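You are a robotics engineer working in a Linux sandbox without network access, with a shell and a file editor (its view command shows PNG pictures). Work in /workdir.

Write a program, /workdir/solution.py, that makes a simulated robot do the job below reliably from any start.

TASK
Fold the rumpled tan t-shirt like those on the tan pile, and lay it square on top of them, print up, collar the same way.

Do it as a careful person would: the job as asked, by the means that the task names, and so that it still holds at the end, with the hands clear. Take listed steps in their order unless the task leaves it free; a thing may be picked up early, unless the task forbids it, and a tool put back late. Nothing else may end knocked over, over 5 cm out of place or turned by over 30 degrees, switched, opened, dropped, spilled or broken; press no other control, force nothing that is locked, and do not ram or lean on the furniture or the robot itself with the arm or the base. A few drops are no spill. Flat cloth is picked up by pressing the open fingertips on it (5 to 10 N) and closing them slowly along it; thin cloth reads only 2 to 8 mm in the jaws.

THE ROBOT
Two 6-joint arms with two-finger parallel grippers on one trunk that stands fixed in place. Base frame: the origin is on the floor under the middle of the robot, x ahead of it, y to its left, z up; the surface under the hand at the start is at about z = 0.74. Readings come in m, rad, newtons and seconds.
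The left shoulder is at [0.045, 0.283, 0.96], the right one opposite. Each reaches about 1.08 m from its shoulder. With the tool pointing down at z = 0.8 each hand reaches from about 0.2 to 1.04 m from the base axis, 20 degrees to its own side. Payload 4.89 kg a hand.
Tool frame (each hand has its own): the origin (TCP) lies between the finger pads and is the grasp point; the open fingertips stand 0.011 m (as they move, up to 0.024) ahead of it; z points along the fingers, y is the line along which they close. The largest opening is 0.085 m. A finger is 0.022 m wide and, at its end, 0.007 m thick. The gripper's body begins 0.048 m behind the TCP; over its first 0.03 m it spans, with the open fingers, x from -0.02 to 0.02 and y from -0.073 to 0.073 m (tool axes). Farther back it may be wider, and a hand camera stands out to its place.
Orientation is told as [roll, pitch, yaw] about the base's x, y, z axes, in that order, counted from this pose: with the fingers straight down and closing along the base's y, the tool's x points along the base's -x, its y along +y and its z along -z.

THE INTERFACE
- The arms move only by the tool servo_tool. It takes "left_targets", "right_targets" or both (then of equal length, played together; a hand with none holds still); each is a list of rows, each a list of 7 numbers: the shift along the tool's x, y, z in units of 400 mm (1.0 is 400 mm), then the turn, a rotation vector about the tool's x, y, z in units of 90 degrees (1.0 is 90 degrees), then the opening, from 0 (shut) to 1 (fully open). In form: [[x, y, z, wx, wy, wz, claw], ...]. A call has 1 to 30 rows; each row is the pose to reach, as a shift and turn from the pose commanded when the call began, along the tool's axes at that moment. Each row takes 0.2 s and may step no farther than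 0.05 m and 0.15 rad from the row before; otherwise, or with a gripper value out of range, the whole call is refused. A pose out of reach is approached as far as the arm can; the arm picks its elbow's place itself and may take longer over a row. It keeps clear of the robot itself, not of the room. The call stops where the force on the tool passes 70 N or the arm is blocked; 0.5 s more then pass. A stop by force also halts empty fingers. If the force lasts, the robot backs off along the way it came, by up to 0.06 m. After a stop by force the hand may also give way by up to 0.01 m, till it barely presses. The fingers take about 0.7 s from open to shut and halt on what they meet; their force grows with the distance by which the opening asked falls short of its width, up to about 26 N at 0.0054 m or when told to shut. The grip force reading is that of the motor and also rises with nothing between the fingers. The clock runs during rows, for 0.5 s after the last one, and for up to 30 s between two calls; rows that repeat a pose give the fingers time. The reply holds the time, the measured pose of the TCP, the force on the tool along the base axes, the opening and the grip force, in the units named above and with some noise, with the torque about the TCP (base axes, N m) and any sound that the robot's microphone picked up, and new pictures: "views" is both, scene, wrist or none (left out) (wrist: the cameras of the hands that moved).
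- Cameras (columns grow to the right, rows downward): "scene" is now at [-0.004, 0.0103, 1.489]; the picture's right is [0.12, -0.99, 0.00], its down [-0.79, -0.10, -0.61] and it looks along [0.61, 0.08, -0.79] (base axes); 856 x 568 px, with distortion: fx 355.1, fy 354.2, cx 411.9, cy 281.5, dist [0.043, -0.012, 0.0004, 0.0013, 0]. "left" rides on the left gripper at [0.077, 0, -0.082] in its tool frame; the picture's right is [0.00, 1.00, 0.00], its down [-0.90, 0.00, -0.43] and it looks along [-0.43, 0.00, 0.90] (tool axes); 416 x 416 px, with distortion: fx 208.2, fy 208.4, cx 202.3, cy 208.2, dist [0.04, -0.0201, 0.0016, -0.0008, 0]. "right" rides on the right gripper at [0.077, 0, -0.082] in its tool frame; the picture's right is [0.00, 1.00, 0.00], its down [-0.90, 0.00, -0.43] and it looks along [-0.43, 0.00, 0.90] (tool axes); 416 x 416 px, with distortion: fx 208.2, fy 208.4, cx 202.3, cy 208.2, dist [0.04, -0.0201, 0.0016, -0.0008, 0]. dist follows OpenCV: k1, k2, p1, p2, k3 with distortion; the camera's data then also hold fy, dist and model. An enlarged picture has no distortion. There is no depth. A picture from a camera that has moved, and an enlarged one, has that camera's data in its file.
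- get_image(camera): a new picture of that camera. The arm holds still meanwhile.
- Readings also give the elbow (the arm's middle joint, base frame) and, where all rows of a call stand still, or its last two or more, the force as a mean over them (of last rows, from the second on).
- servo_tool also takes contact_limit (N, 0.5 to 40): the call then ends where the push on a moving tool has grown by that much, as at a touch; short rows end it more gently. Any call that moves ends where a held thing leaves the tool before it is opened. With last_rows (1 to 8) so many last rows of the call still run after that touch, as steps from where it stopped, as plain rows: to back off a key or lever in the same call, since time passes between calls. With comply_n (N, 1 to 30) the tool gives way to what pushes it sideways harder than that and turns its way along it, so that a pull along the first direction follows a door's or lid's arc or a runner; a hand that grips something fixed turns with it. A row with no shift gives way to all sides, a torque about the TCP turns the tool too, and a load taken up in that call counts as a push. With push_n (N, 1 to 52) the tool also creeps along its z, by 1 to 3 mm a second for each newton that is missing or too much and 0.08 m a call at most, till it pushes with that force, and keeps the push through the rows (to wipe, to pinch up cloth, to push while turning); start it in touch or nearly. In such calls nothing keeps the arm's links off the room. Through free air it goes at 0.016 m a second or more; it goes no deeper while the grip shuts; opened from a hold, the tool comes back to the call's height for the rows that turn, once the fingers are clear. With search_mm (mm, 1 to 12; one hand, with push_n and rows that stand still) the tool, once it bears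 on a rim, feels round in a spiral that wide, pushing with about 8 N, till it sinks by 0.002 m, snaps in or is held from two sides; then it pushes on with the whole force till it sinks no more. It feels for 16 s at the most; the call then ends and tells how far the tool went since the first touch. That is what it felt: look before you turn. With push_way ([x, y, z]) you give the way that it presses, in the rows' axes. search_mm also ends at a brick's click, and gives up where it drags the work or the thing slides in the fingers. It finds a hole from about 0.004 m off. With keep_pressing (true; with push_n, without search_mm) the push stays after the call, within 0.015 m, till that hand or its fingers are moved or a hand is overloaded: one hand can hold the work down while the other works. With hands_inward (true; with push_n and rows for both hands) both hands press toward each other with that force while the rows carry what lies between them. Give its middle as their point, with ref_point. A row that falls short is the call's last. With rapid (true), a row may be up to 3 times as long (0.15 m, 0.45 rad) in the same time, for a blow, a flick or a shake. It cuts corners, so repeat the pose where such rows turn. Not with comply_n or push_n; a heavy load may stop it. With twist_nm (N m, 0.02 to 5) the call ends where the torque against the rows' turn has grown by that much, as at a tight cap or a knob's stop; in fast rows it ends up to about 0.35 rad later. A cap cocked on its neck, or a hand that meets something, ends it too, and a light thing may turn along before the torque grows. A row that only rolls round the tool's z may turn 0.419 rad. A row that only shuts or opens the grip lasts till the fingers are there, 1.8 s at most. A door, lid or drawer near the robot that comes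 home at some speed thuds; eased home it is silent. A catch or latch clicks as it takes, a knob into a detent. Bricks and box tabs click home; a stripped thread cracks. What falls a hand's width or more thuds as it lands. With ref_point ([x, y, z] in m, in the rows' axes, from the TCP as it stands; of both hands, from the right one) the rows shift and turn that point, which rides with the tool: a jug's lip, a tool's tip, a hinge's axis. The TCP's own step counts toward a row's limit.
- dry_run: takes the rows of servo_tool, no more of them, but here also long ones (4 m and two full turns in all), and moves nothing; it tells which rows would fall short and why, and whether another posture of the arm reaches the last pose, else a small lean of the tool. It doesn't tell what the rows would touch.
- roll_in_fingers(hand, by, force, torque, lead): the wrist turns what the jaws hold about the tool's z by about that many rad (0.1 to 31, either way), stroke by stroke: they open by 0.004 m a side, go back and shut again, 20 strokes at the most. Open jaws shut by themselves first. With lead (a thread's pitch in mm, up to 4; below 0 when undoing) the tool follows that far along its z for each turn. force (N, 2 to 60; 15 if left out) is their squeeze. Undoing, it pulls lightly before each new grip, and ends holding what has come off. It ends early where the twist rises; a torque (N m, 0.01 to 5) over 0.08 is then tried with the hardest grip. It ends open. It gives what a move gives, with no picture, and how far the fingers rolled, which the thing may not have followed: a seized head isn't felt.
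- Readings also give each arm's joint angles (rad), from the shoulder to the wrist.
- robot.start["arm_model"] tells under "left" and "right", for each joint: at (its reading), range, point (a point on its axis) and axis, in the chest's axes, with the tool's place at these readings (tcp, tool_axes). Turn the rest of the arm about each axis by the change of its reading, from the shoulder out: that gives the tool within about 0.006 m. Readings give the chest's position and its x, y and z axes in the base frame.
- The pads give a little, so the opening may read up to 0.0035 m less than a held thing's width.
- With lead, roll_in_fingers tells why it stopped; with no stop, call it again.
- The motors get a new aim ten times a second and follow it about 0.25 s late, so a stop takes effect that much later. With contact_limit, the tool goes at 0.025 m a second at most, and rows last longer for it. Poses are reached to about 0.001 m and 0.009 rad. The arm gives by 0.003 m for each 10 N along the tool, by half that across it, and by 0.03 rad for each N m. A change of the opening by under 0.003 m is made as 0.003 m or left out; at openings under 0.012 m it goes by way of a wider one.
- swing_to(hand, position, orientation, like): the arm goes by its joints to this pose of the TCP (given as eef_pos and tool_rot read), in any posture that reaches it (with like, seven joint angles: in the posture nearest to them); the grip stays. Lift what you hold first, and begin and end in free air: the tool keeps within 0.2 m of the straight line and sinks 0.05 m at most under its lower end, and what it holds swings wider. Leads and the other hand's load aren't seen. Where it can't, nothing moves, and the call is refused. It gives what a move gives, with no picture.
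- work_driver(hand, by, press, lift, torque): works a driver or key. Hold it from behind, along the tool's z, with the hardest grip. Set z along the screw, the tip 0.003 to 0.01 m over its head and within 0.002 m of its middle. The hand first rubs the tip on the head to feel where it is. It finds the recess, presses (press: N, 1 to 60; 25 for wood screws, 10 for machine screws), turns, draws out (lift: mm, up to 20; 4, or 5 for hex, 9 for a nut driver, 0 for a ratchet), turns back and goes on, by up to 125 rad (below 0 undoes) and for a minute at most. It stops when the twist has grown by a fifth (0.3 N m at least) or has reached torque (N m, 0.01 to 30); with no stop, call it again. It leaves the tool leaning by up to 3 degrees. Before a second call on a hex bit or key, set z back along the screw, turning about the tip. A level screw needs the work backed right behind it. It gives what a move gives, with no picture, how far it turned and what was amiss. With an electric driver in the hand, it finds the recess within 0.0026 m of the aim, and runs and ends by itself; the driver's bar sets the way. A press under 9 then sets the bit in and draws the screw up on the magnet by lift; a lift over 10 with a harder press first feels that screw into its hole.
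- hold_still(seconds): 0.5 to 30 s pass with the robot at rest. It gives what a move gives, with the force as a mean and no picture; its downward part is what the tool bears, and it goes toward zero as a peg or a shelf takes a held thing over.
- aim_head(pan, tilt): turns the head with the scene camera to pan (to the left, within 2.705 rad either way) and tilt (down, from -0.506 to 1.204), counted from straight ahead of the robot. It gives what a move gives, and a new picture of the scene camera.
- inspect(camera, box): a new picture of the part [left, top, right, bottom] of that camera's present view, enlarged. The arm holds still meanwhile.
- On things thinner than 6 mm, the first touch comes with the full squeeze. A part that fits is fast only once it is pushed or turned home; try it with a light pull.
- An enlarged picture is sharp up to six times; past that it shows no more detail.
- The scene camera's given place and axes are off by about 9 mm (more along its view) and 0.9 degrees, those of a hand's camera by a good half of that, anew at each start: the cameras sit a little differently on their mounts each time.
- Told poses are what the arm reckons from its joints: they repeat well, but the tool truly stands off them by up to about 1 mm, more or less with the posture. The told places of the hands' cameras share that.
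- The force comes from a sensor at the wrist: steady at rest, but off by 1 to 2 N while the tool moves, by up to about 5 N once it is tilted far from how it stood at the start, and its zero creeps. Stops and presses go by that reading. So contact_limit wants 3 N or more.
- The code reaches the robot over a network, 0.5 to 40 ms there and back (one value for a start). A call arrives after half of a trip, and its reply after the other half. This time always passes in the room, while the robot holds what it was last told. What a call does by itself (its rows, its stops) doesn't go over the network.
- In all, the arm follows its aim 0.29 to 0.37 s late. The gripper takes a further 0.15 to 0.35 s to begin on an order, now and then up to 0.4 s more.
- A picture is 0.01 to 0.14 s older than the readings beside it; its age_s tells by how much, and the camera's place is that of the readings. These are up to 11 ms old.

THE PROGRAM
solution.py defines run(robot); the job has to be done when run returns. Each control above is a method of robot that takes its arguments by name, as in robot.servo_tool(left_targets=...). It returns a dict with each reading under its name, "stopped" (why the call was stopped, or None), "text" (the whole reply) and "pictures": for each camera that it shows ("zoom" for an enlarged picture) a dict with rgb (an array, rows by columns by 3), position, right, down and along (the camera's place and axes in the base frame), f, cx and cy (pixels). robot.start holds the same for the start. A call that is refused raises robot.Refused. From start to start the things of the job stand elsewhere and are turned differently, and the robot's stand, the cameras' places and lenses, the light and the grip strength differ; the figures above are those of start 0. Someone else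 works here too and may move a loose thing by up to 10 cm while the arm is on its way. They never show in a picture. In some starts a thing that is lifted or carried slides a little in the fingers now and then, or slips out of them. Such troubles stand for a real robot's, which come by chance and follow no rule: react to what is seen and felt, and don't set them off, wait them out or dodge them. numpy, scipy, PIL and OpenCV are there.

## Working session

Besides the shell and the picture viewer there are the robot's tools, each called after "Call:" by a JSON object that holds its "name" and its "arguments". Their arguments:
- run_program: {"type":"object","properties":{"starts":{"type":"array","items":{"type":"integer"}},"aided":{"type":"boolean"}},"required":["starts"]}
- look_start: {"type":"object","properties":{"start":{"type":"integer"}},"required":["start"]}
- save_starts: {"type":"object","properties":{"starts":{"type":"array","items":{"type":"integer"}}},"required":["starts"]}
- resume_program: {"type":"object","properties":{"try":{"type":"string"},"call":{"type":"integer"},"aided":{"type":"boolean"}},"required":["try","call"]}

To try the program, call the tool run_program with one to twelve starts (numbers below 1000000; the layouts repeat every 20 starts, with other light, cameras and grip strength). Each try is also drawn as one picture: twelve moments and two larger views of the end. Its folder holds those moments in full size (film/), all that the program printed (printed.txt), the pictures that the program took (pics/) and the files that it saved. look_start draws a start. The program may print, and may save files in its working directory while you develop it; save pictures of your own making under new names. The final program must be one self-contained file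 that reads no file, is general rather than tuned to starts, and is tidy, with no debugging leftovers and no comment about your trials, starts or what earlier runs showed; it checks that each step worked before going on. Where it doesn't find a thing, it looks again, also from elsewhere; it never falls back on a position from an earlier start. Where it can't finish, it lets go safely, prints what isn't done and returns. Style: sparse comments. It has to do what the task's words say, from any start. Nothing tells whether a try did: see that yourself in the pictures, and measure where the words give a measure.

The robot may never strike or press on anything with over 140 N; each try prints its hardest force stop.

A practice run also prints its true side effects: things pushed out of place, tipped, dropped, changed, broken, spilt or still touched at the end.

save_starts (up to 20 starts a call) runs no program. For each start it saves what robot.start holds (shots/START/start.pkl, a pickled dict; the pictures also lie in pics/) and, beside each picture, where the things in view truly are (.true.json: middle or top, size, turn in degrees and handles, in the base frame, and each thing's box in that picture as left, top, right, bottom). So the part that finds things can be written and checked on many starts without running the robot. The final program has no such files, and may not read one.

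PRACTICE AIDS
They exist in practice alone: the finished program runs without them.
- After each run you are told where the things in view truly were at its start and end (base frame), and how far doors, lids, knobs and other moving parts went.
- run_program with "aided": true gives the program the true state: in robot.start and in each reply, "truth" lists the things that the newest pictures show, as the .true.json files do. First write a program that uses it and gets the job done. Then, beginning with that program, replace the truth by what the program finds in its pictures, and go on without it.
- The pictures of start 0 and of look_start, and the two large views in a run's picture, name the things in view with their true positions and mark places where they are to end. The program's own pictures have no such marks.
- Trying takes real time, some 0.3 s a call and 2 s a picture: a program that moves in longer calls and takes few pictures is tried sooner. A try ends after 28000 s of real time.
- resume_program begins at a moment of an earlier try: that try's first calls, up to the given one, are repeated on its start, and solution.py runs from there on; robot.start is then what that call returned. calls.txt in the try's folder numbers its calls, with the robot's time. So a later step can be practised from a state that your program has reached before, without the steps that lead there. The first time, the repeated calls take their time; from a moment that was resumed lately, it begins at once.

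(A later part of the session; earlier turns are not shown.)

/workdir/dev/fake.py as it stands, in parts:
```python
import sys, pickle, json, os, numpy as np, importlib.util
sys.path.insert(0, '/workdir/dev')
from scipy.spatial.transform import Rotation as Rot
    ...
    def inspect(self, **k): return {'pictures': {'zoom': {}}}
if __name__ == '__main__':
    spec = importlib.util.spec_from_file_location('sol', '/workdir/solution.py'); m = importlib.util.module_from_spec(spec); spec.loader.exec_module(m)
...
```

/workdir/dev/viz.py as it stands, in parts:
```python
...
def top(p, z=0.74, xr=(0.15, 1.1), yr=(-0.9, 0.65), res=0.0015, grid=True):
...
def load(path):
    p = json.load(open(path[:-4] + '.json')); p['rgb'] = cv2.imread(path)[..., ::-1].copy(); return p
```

```bash
cd /workdir; cat > dev/sheet.py <<'E'
import sys, glob; sys.path.insert(0, '/workdir/dev')
from viz import *
import os
def sheet(runs, tags=None, res=0.002, xr=(0.22, 0.98), yr=(-0.42, 0.48), out='/workdir/pics/t.png'):
    rows = []
    for d in runs:
        fs = sorted(glob.glob(d + '/look_*.pkl')) if tags is None else [f'{d}/look_{t}.pkl' for t in tags]
        ims = []
        for f in fs:
            if not os.path.exists(f): continue
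            im = top(pickle.load(open(f, 'rb')), 0.745, xr, yr, res); cv2.putText(im, d.split('/')[-1] + ' ' + f.split('look_')[1][:-4], (30, im.shape[0]-6), 0, .5, (255,255,255)); ims.append(im)
        if ims: rows.append(np.hstack(ims))
    w = max(r.shape[1] for r in rows)
    cv2.imwrite(out, np.vstack([np.pad(r, ((0,0),(0,w-r.shape[1]),(0,0))) for r in rows]))
if __name__ == '__main__':
    sheet(sorted(glob.glob('/workdir/runs/' + sys.argv[1] + '*')), res=float(sys.argv[2]) if len(sys.argv) > 2 else 0.002)
E
python3 dev/sheet.py 004 0.0022; for d in runs/004*; do echo $d; grep -v own $d/log.txt | grep -v push | sed -E 's/ p=\[[^]]*\] F=\[[^]]*\]//g'; done
```

```text
runs/004_start0
[shut] t=15.5 real=270 stop= | l o=0.0052 g=5.7 | r o=0.0049 g=4.6
[hang] t=21.0 real=415 stop= | l o=0.0043 g=3.3 | r o=0.0043 g=4.2
[laid] t=26.6 real=506 stop= | l o=0.0043 g=3.6 | r o=0.0043 g=3.6
[1] t=33.4 real=541 stop= | l o=0.0432 g=0.1 | r o=0.0432 g=0.1
[shut] t=42.7 real=621 stop= | l o=0.002 g=25.7 | r o=0.0043 g=26.1
[hang2] t=46.2 real=661 stop= | l o=0.002 g=25.8 | r o=0.0043 g=25.3
[turn2] t=49.4 real=696 stop= | l o=0.002 g=25.7 | r o=0.0043 g=26.0
[laid2] t=53.1 real=759 stop= | l o=0.002 g=26.2 | r o=0.0043 g=25.5
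[2] t=59.7 real=797 stop= | l o=0.0432 g=0.0 | r o=0.0412 g=0.1
[shut] t=70.5 real=906 stop= | l o=0.0043 g=26.5 | r o=0.0023 g=25.4
[hang3] t=75.9 real=978 stop= | l o=0.0041 g=25.9 | r o=0.0023 g=25.7
[turn3] t=79.0 real=1017 stop= | l o=0.0041 g=26.0 | r o=0.0023 g=25.2
[laid3] t=82.2 real=1054 stop= | l o=0.0041 g=26.0 | r o=0.0023 g=25.4
[3] t=88.1 real=1089 stop= | l o=0.0432 g=0.1 | r o=0.0415 g=0.2
runs/004_start1
[shut] t=11.5 real=178 stop= | l o=0.0031 g=34.7 | r o=0.0039 g=10.1
[shut2] t=12.6 real=205 stop= | l o=0.0031 g=35.6 | r o=0.0039 g=10.2
[hang] t=18.1 real=329 stop= | l o=0.0031 g=34.8 | r o=0.0039 g=9.0
[laid] t=23.7 real=417 stop= | l o=0.0031 g=34.6 | r o=0.0036 g=8.3
[1] t=30.4 real=456 stop= | l o=0.0431 g=0.1 | r o=0.0437 g=0.0
[shut] t=41.4 real=579 stop= | l o=0.0008 g=0.6 | r o=0.0036 g=34.5
[shut2] t=42.5 real=596 stop= | l o=0.0008 g=1.0 | r o=0.0036 g=35.0
[hang2] t=46.2 real=644 stop= | l o=0.0003 g=0.1 | r o=0.0036 g=35.0
[turn2] t=49.3 real=684 stop= | l o=0.0003 g=0.1 | r o=0.0036 g=34.7
[laid2] t=53.1 real=744 stop= | l o=0.0003 g=0.1 | r o=0.0036 g=35.4
[2] t=59.5 real=796 stop= | l o=0.0431 g=0.1 | r o=0.0412 g=0.1
[shut] t=67.8 real=899 stop= | l o=0.0073 g=25.2 | r o=0.0 g=19.8
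[shut2] t=68.9 real=920 stop= | l o=0.0073 g=25.2 | r o=0.0 g=19.8
[hang3] t=74.2 real=1006 stop= | l o=0.0064 g=21.7 | r o=0.0 g=19.7
[turn3] t=77.3 real=1066 stop= | l o=0.0059 g=21.5 | r o=0.0 g=19.8
[laid3] t=80.5 real=1122 stop= | l o=0.0059 g=20.5 | r o=0.0 g=19.9
[3] t=86.9 real=1181 stop= | l o=0.0428 g=0.1 | r o=0.0431 g=0.1
runs/004_start2
[shut] t=13.9 real=259 stop= | l o=0.0053 g=4.2 | r o=0.0053 g=4.6
[hang] t=19.2 real=393 stop= | l o=0.0044 g=2.7 | r o=0.0033 g=22.5
[laid] t=24.8 real=482 stop= | l o=0.0044 g=3.0 | r o=0.0033 g=23.0
[1] t=31.6 real=521 stop= | l o=0.0425 g=0.0 | r o=0.0431 g=0.1
[shut] t=59.1 real=828 stop= | l o=0.0024 g=23.0 | r o=0.0068 g=5.0
[hang2] t=62.6 real=883 stop= | l o=0.0024 g=22.9 | r o=0.0059 g=3.4
[turn2] t=65.8 real=921 stop= | l o=0.0024 g=23.2 | r o=0.0059 g=3.6
[laid2] t=69.4 real=965 stop= | l o=0.0024 g=22.5 | r o=0.0059 g=2.9
[2] t=76.0 real=999 stop= | l o=0.0416 g=0.1 | r o=0.0425 g=0.1
[shut] t=90.3 real=1112 stop= | l o=0.0 g=17.0 | r o=0.0029 g=4.1
[hang3] t=96.1 real=1174 stop= | l o=0.0 g=16.7 | r o=0.0015 g=22.6
[laid3] t=99.9 real=1242 stop= | l o=0.0 g=17.4 | r o=0.0015 g=23.4
[3] t=105.9 real=1267 stop= | l o=0.042 g=0.0 | r o=0.0416 g=0.1
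runs/004_start3
[shut] t=14.0 real=280 stop= | l o=0.0051 g=4.1 | r o=0.0063 g=3.1
[hang] t=19.5 real=395 stop= | l o=0.0045 g=2.7 | r o=0.0033 g=19.9
[laid] t=25.1 real=476 stop= | l o=0.0045 g=2.4 | r o=0.0033 g=19.6
[1] t=31.1 real=512 stop= | l o=0.0423 g=0.0 | r o=0.0423 g=0.0
[shut] t=41.0 real=589 stop= | l o=0.0 g=15.9 | r o=0.0048 g=19.4
[hang2] t=45.0 real=639 stop= | l o=0.0 g=16.5 | r o=0.0045 g=19.3
[laid2] t=49.3 real=688 stop= | l o=0.0 g=15.7 | r o=0.0045 g=19.9
[2] t=55.2 real=728 stop= | l o=0.0411 g=0.0 | r o=0.0408 g=0.1
[shut] t=70.0 real=919 stop= | l o=0.006 g=3.6 | r o=0.0069 g=4.8
[fold] t=74.3 real=980 stop= | l o=0.0027 g=19.8 | r o=0.006 g=2.8
[2b] t=81.1 real=1047 stop= | l o=0.0429 g=0.1 | r o=0.0429 g=0.1
[shut] t=96.0 real=1259 stop= | l o=0.0072 g=17.9 | r o=0.0081 g=6.9
[half] t=100.7 real=1326 stop= | l o=0.0069 g=17.1 | r o=0.0075 g=4.9
[3] t=107.8 real=1369 stop= | l o=0.0429 g=0.1 | r o=0.0432 g=0.1
runs/004_start4
[shut] t=14.4 real=263 stop= | l o=0.0048 g=6.1 | r o=0.0043 g=6.1
[hang] t=19.9 real=421 stop= | l o=0.0029 g=42.8 | r o=0.004 g=4.2
[laid] t=25.4 real=547 stop= | l o=0.0029 g=42.6 | r o=0.0029 g=42.3
[1] t=32.2 real=590 stop= | l o=0.0439 g=0.0 | r o=0.0408 g=0.0
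[shut] t=53.7 real=797 stop= | l o=0.0016 g=43.1 | r o=0.0043 g=43.4
[hang2] t=57.3 real=877 stop= | l o=0.0012 g=42.6 | r o=0.0043 g=43.0
[turn2] t=60.2 real=911 stop= | l o=0.0012 g=42.7 | r o=0.0043 g=42.6
[laid2] t=63.5 real=948 stop=stopped in row 14 (left hand): the held thing left the tool; the comma | l o=0.0 g=34.2 | r o=0.0043 g=43.2
[2] t=69.9 real=979 stop= | l o=0.0408 g=0.0 | r o=0.0424 g=0.0
[shut] t=82.8 real=1104 stop= | l o=0.0 g=34.6 | r o=0.0019 g=42.9
[hang3] t=88.5 real=1169 stop= | l o=0.0 g=34.6 | r o=0.0019 g=42.6
[laid3] t=92.2 real=1223 stop= | l o=0.0 g=34.8 | r o=0.0019 g=43.1
[3] t=100.2 real=1252 stop= | l o=0.0408 g=0.1 | r o=0.0432 g=0.0
```

View /workdir/pics/t.png

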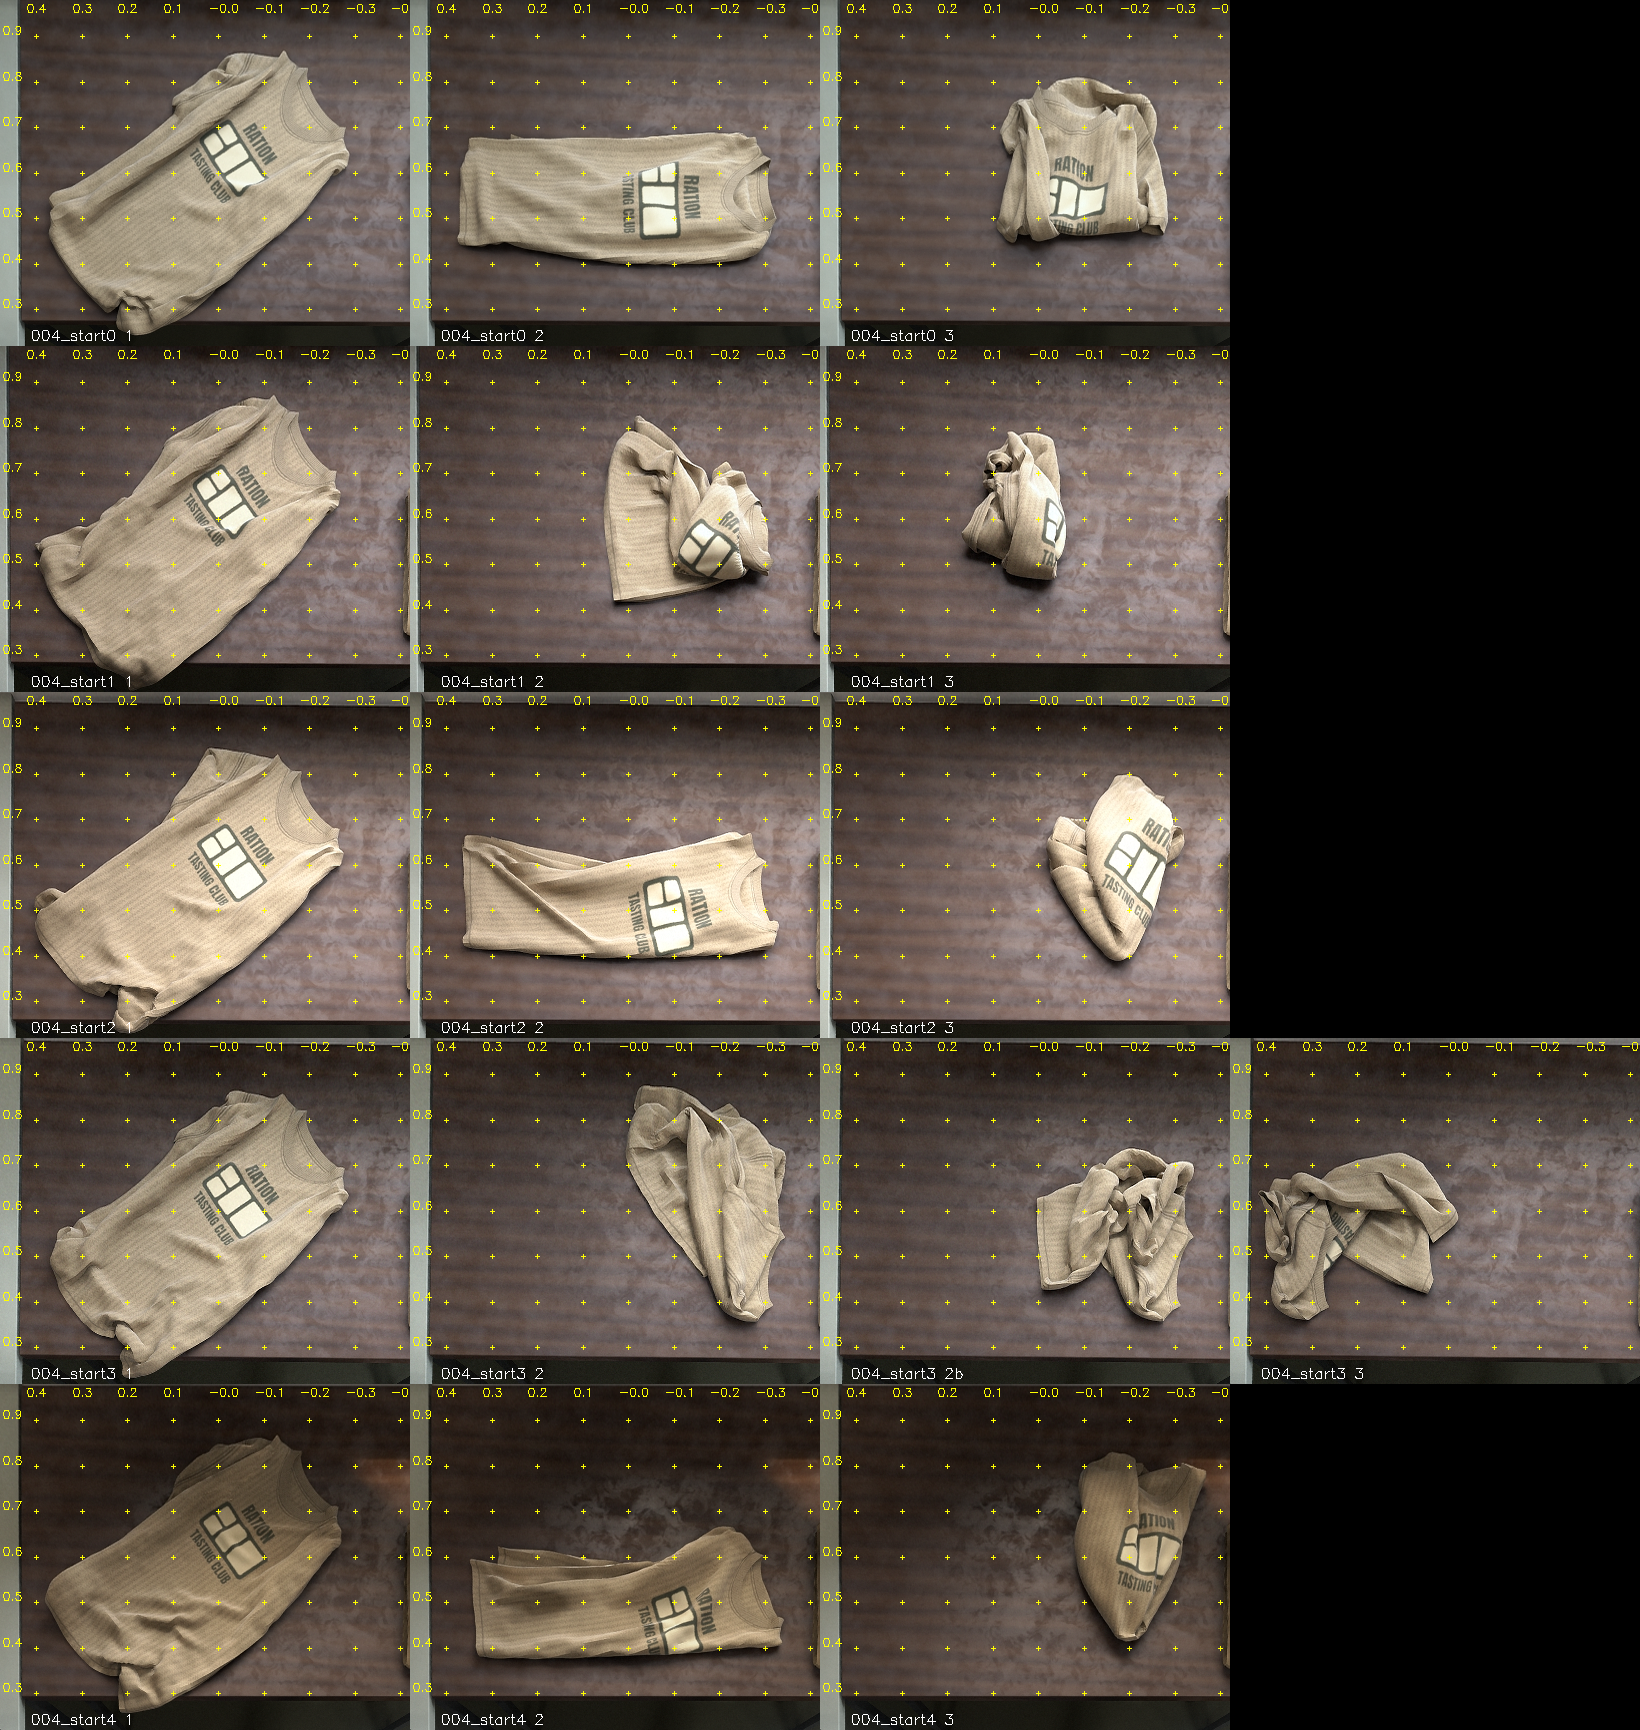

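```bash
cd /workdir; for s in 0 1 2; do awk '{printf "%s:%s ", $1,$2}' runs/004_start$s/calls.txt; echo; done; grep -A0 -E "push|shut" runs/004_start0/log.txt runs/004_start2/log.txt -h| cut -c1-200; grep own runs/004_start0/log.txt; ls runs/004_start0/pics/*.png | xargs -n1 basename | tr '\n' ' '; python3 -c "
import cv2,glob,numpy as np
f=sorted(glob.glob('runs/004_start0/pics/*_scene.png'))[2:6]
a=[cv2.imread(x)[:420,130:730] for x in f]
cv2.imwrite('pics/t.png',np.vstack([np.hstack(a[:2]),np.hstack(a[2:])]))"
```

```text
1:1.2 2:3.9 3:5.6 4:15.5 5:21.0 6:26.6 7:28.1 8:29.2 9:33.4 10:33.4 11:36.9 12:38.6 13:42.7 14:46.2 15:49.4 16:53.1 17:54.6 18:55.7 19:59.7 20:59.7 21:63.9 22:65.6 23:70.5 24:75.9 25:79.0 26:82.2 27:83.7 28:84.8 29:88.1 30:88.2 
1:1.2 2:4.1 3:5.8 4:11.5 5:12.6 6:18.1 7:23.7 8:25.2 9:26.3 10:30.4 11:30.4 12:34.0 13:35.7 14:41.4 15:42.5 16:46.2 17:49.3 18:53.1 19:54.4 20:55.5 21:59.5 22:59.5 23:63.6 24:65.3 25:67.8 26:68.9 27:74.2 28:77.3 29:80.5 30:82.4 31:83.5 32:86.9 33:86.9 
1:1.1 2:4.0 3:5.8 4:13.9 5:19.2 6:24.8 7:26.3 8:27.4 9:31.6 10:31.7 11:36.0 12:37.7 13:59.1 14:62.6 15:65.8 16:69.4 17:70.9 18:72.0 19:76.0 20:76.1 21:79.4 22:81.9 23:90.3 24:96.1 25:99.9 26:101.4 27:102.5 28:105.9 29:105.9 
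[push] t=5.6 real=24 stop= | l p=[0.7401, 0.171, 0.7648] F=[-1.6, 0.4, 7.1] o=0.0403 g=0.9 | r p=[0.74, -0.0884, 0.7649] F=[-1.2, 0.0, 6.1] o=0.0403 g=0.1
--
[shut] t=15.5 real=270 stop= | l p=[0.7401, 0.171, 0.7664] F=[0.1, -1.3, 4.9] o=0.0052 g=5.7 | r p=[0.7405, -0.0879, 0.767] F=[-0.7, 2.2, 7.4] o=0.0049 g=4.6
--
[push] t=38.6 real=571 stop= | l p=[0.5023, 0.3691, 0.7699] F=[-0.1, 0.0, 1.1] o=0.0403 g=0.2 | r p=[0.8439, -0.1164, 0.7652] F=[-0.4, 0.5, 6.3] o=0.0409 g=1.2
--
[shut] t=42.7 real=621 stop= | l p=[0.5021, 0.369, 0.7713] F=[-0.1, 0.2, 0.2] o=0.002 g=25.7 | r p=[0.8441, -0.1163, 0.7669] F=[-1.2, 0.3, 5.6] o=0.0043 g=26.1
--
[push] t=65.6 real=836 stop= | l p=[0.6528, -0.2413, 0.766] F=[-0.7, 1.1, 6.1] o=0.0403 g=0.8 | r p=[0.4081, -0.2418, 0.7648] F=[-0.2, 0.0, 3.8] o=0.0415 g=0.3
--
[shut] t=70.5 real=906 stop= | l p=[0.6526, -0.2415, 0.7678] F=[-1.3, 1.0, 5.6] o=0.0043 g=26.5 | r p=[0.4089, -0.2417, 0.7666] F=[1.5, 0.4, 2.3] o=0.0023 g=25.4
--
[push] t=5.8 real=26 stop= | l p=[0.6182, 0.2068, 0.7647] F=[-0.7, 0.1, 3.2] o=0.0405 g=0.6 | r p=[0.6778, -0.0461, 0.7645] F=[-1.6, -0.7, 8.0] o=0.0405 g=0.7
--
[shut] t=13.9 real=259 stop= | l p=[0.6185, 0.2062, 0.7664] F=[0.5, -1.2, 3.9] o=0.0053 g=4.2 | r p=[0.678, -0.0458, 0.7661] F=[-1.2, 0.1, 8.0] o=0.0053 g=4.6
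--
[push] t=37.7 real=563 stop= | l p=[0.5027, 0.3702, 0.7685] F=[-0.7, 0.5, 1.9] o=0.0405 g=0.1 | r p=[0.8412, -0.116, 0.7642] F=[-0.7, 0.0, 7.1] o=0.0407 g=1.1
--
[shut] t=59.1 real=828 stop= | l p=[0.5028, 0.3704, 0.7704] F=[0.3, 0.6, 1.0] o=0.0024 g=23.0 | r p=[0.8411, -0.1164, 0.7661] F=[-1.5, -0.7, 7.8] o=0.0068 g=5.0
--
[push] t=81.9 real=1033 stop= | l p=[0.6543, 0.0513, 0.7622] F=[-1.6, 1.1, 4.2] o=0.0407 g=0.0 | r p=[0.4042, 0.0506, 0.7639] F=[-1.3, -0.6, 5.9] o=0.0396 g=0.4
--
[shut] t=90.3 real=1112 stop= | l p=[0.654, 0.0516, 0.7637] F=[-1.3, 0.8, 4.7] o=0.0 g=17.0 | r p=[0.4044, 0.0503, 0.7656] F=[0.7, -1.0, 6.8] o=0.0029 g=4.1
     own [[0.628, -0.031, 0.764], [0.432, 0.141, 0.764], [0.579, -0.287, 0.741], [0.553, 0.323, 0.741]] neck [0.775, 0.041, 0.742] top 0.795 open 0.46
     own [[0.631, -0.025, 0.763], [0.431, 0.14, 0.763], [0.599, -0.28, 0.741], [0.574, 0.32, 0.741]] neck [0.758, 0.04, 0.742] top 0.795 open 0.44
     own [[0.483, 0.383, 0.772], [0.256, 0.237, 0.778], [0.319, 0.237, 1.189], [0.517, 0.377, 1.184]] neck [0.407, 0.275, 1.422] top 1.442 open 0.09
     own [[0.555, 0.35, 0.743], [0.268, 0.216, 0.724], [0.56, -0.147, 0.741], [0.761, 0.058, 0.745]] neck [0.748, -0.211, 0.744] top 0.782 open 0.64
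     own [[0.556, 0.35, 0.743], [0.268, 0.216, 0.724], [0.56, -0.147, 0.741], [0.761, 0.058, 0.745]] neck [0.749, -0.211, 0.742] top 0.78 open 0.65
     own [[0.558, 0.348, 0.744], [0.268, 0.216, 0.724], [0.56, -0.147, 0.741], [0.761, 0.058, 0.745]] neck [0.749, -0.211, 0.742] top 0.78 open 0.65
     own [[0.568, 0.352, 0.745], [0.268, 0.216, 0.724], [0.56, -0.148, 0.741], [0.762, 0.058, 0.745]] neck [0.765, -0.205, 0.742] top 0.781 open 0.65
     own [[0.653, 0.333, 1.137], [0.653, 0.294, 0.867], [0.559, -0.168, 0.767], [0.661, -0.175, 1.056]] neck [0.588, -0.28, 1.13] top 1.255 open 0.18
     own [[0.416, 0.341, 0.918], [0.544, 0.313, 0.742], [0.566, -0.166, 0.745], [0.431, -0.175, 0.838]] neck [0.375, -0.285, 0.909] top 1.035 open 0.37
     own [[0.563, 0.307, 0.744], [0.583, 0.312, 0.741], [0.606, -0.163, 0.741], [0.524, -0.174, 0.758]] neck [0.551, -0.297, 0.75] top 0.783 open 0.49
     own [[0.561, 0.306, 0.744], [0.583, 0.312, 0.741], [0.606, -0.163, 0.741], [0.522, -0.174, 0.758]] neck [0.548, -0.3, 0.747] top 0.782 open 0.49
     own [[0.561, 0.306, 0.744], [0.583, 0.312, 0.741], [0.606, -0.163, 0.741], [0.521, -0.174, 0.758]] neck [0.545, -0.295, 0.755] top 0.783 open 0.49
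     own [[0.561, 0.306, 0.744], [0.583, 0.312, 0.742], [0.606, -0.164, 0.741], [0.523, -0.176, 0.758]] neck [0.546, -0.267, 0.759] top 0.775 open 0.48
     own [[0.752, 0.058, 0.785], [0.804, -0.205, 0.774], [0.735, -0.234, 1.178], [0.83, -0.009, 1.245]] neck [0.777, -0.066, 1.402] top 1.426 open 0.09
     own [[0.686, 0.069, 0.742], [0.691, -0.173, 0.742], [0.381, -0.219, 0.816], [0.444, -0.004, 0.882]] neck [0.421, -0.067, 1.037] top 1.065 open 0.31
     own [[0.748, 0.063, 0.742], [0.727, -0.178, 0.742], [0.499, -0.259, 0.771], [0.552, 0.025, 0.751]] neck [0.727, -0.065, 0.774] top 0.803 open 0.29
     own [[0.747, 0.064, 0.742], [0.728, -0.178, 0.742], [0.499, -0.259, 0.771], [0.551, 0.025, 0.751]] neck [0.726, -0.064, 0.768] top 0.802 open 0.3
000_left.png 000_right.png 000_scene.png 001_scene.png 014_zoom.png 019_scene.png 020_scene.png 027_zoom.png 032_scene.png 033_scene.png 039_zoom.png 
```

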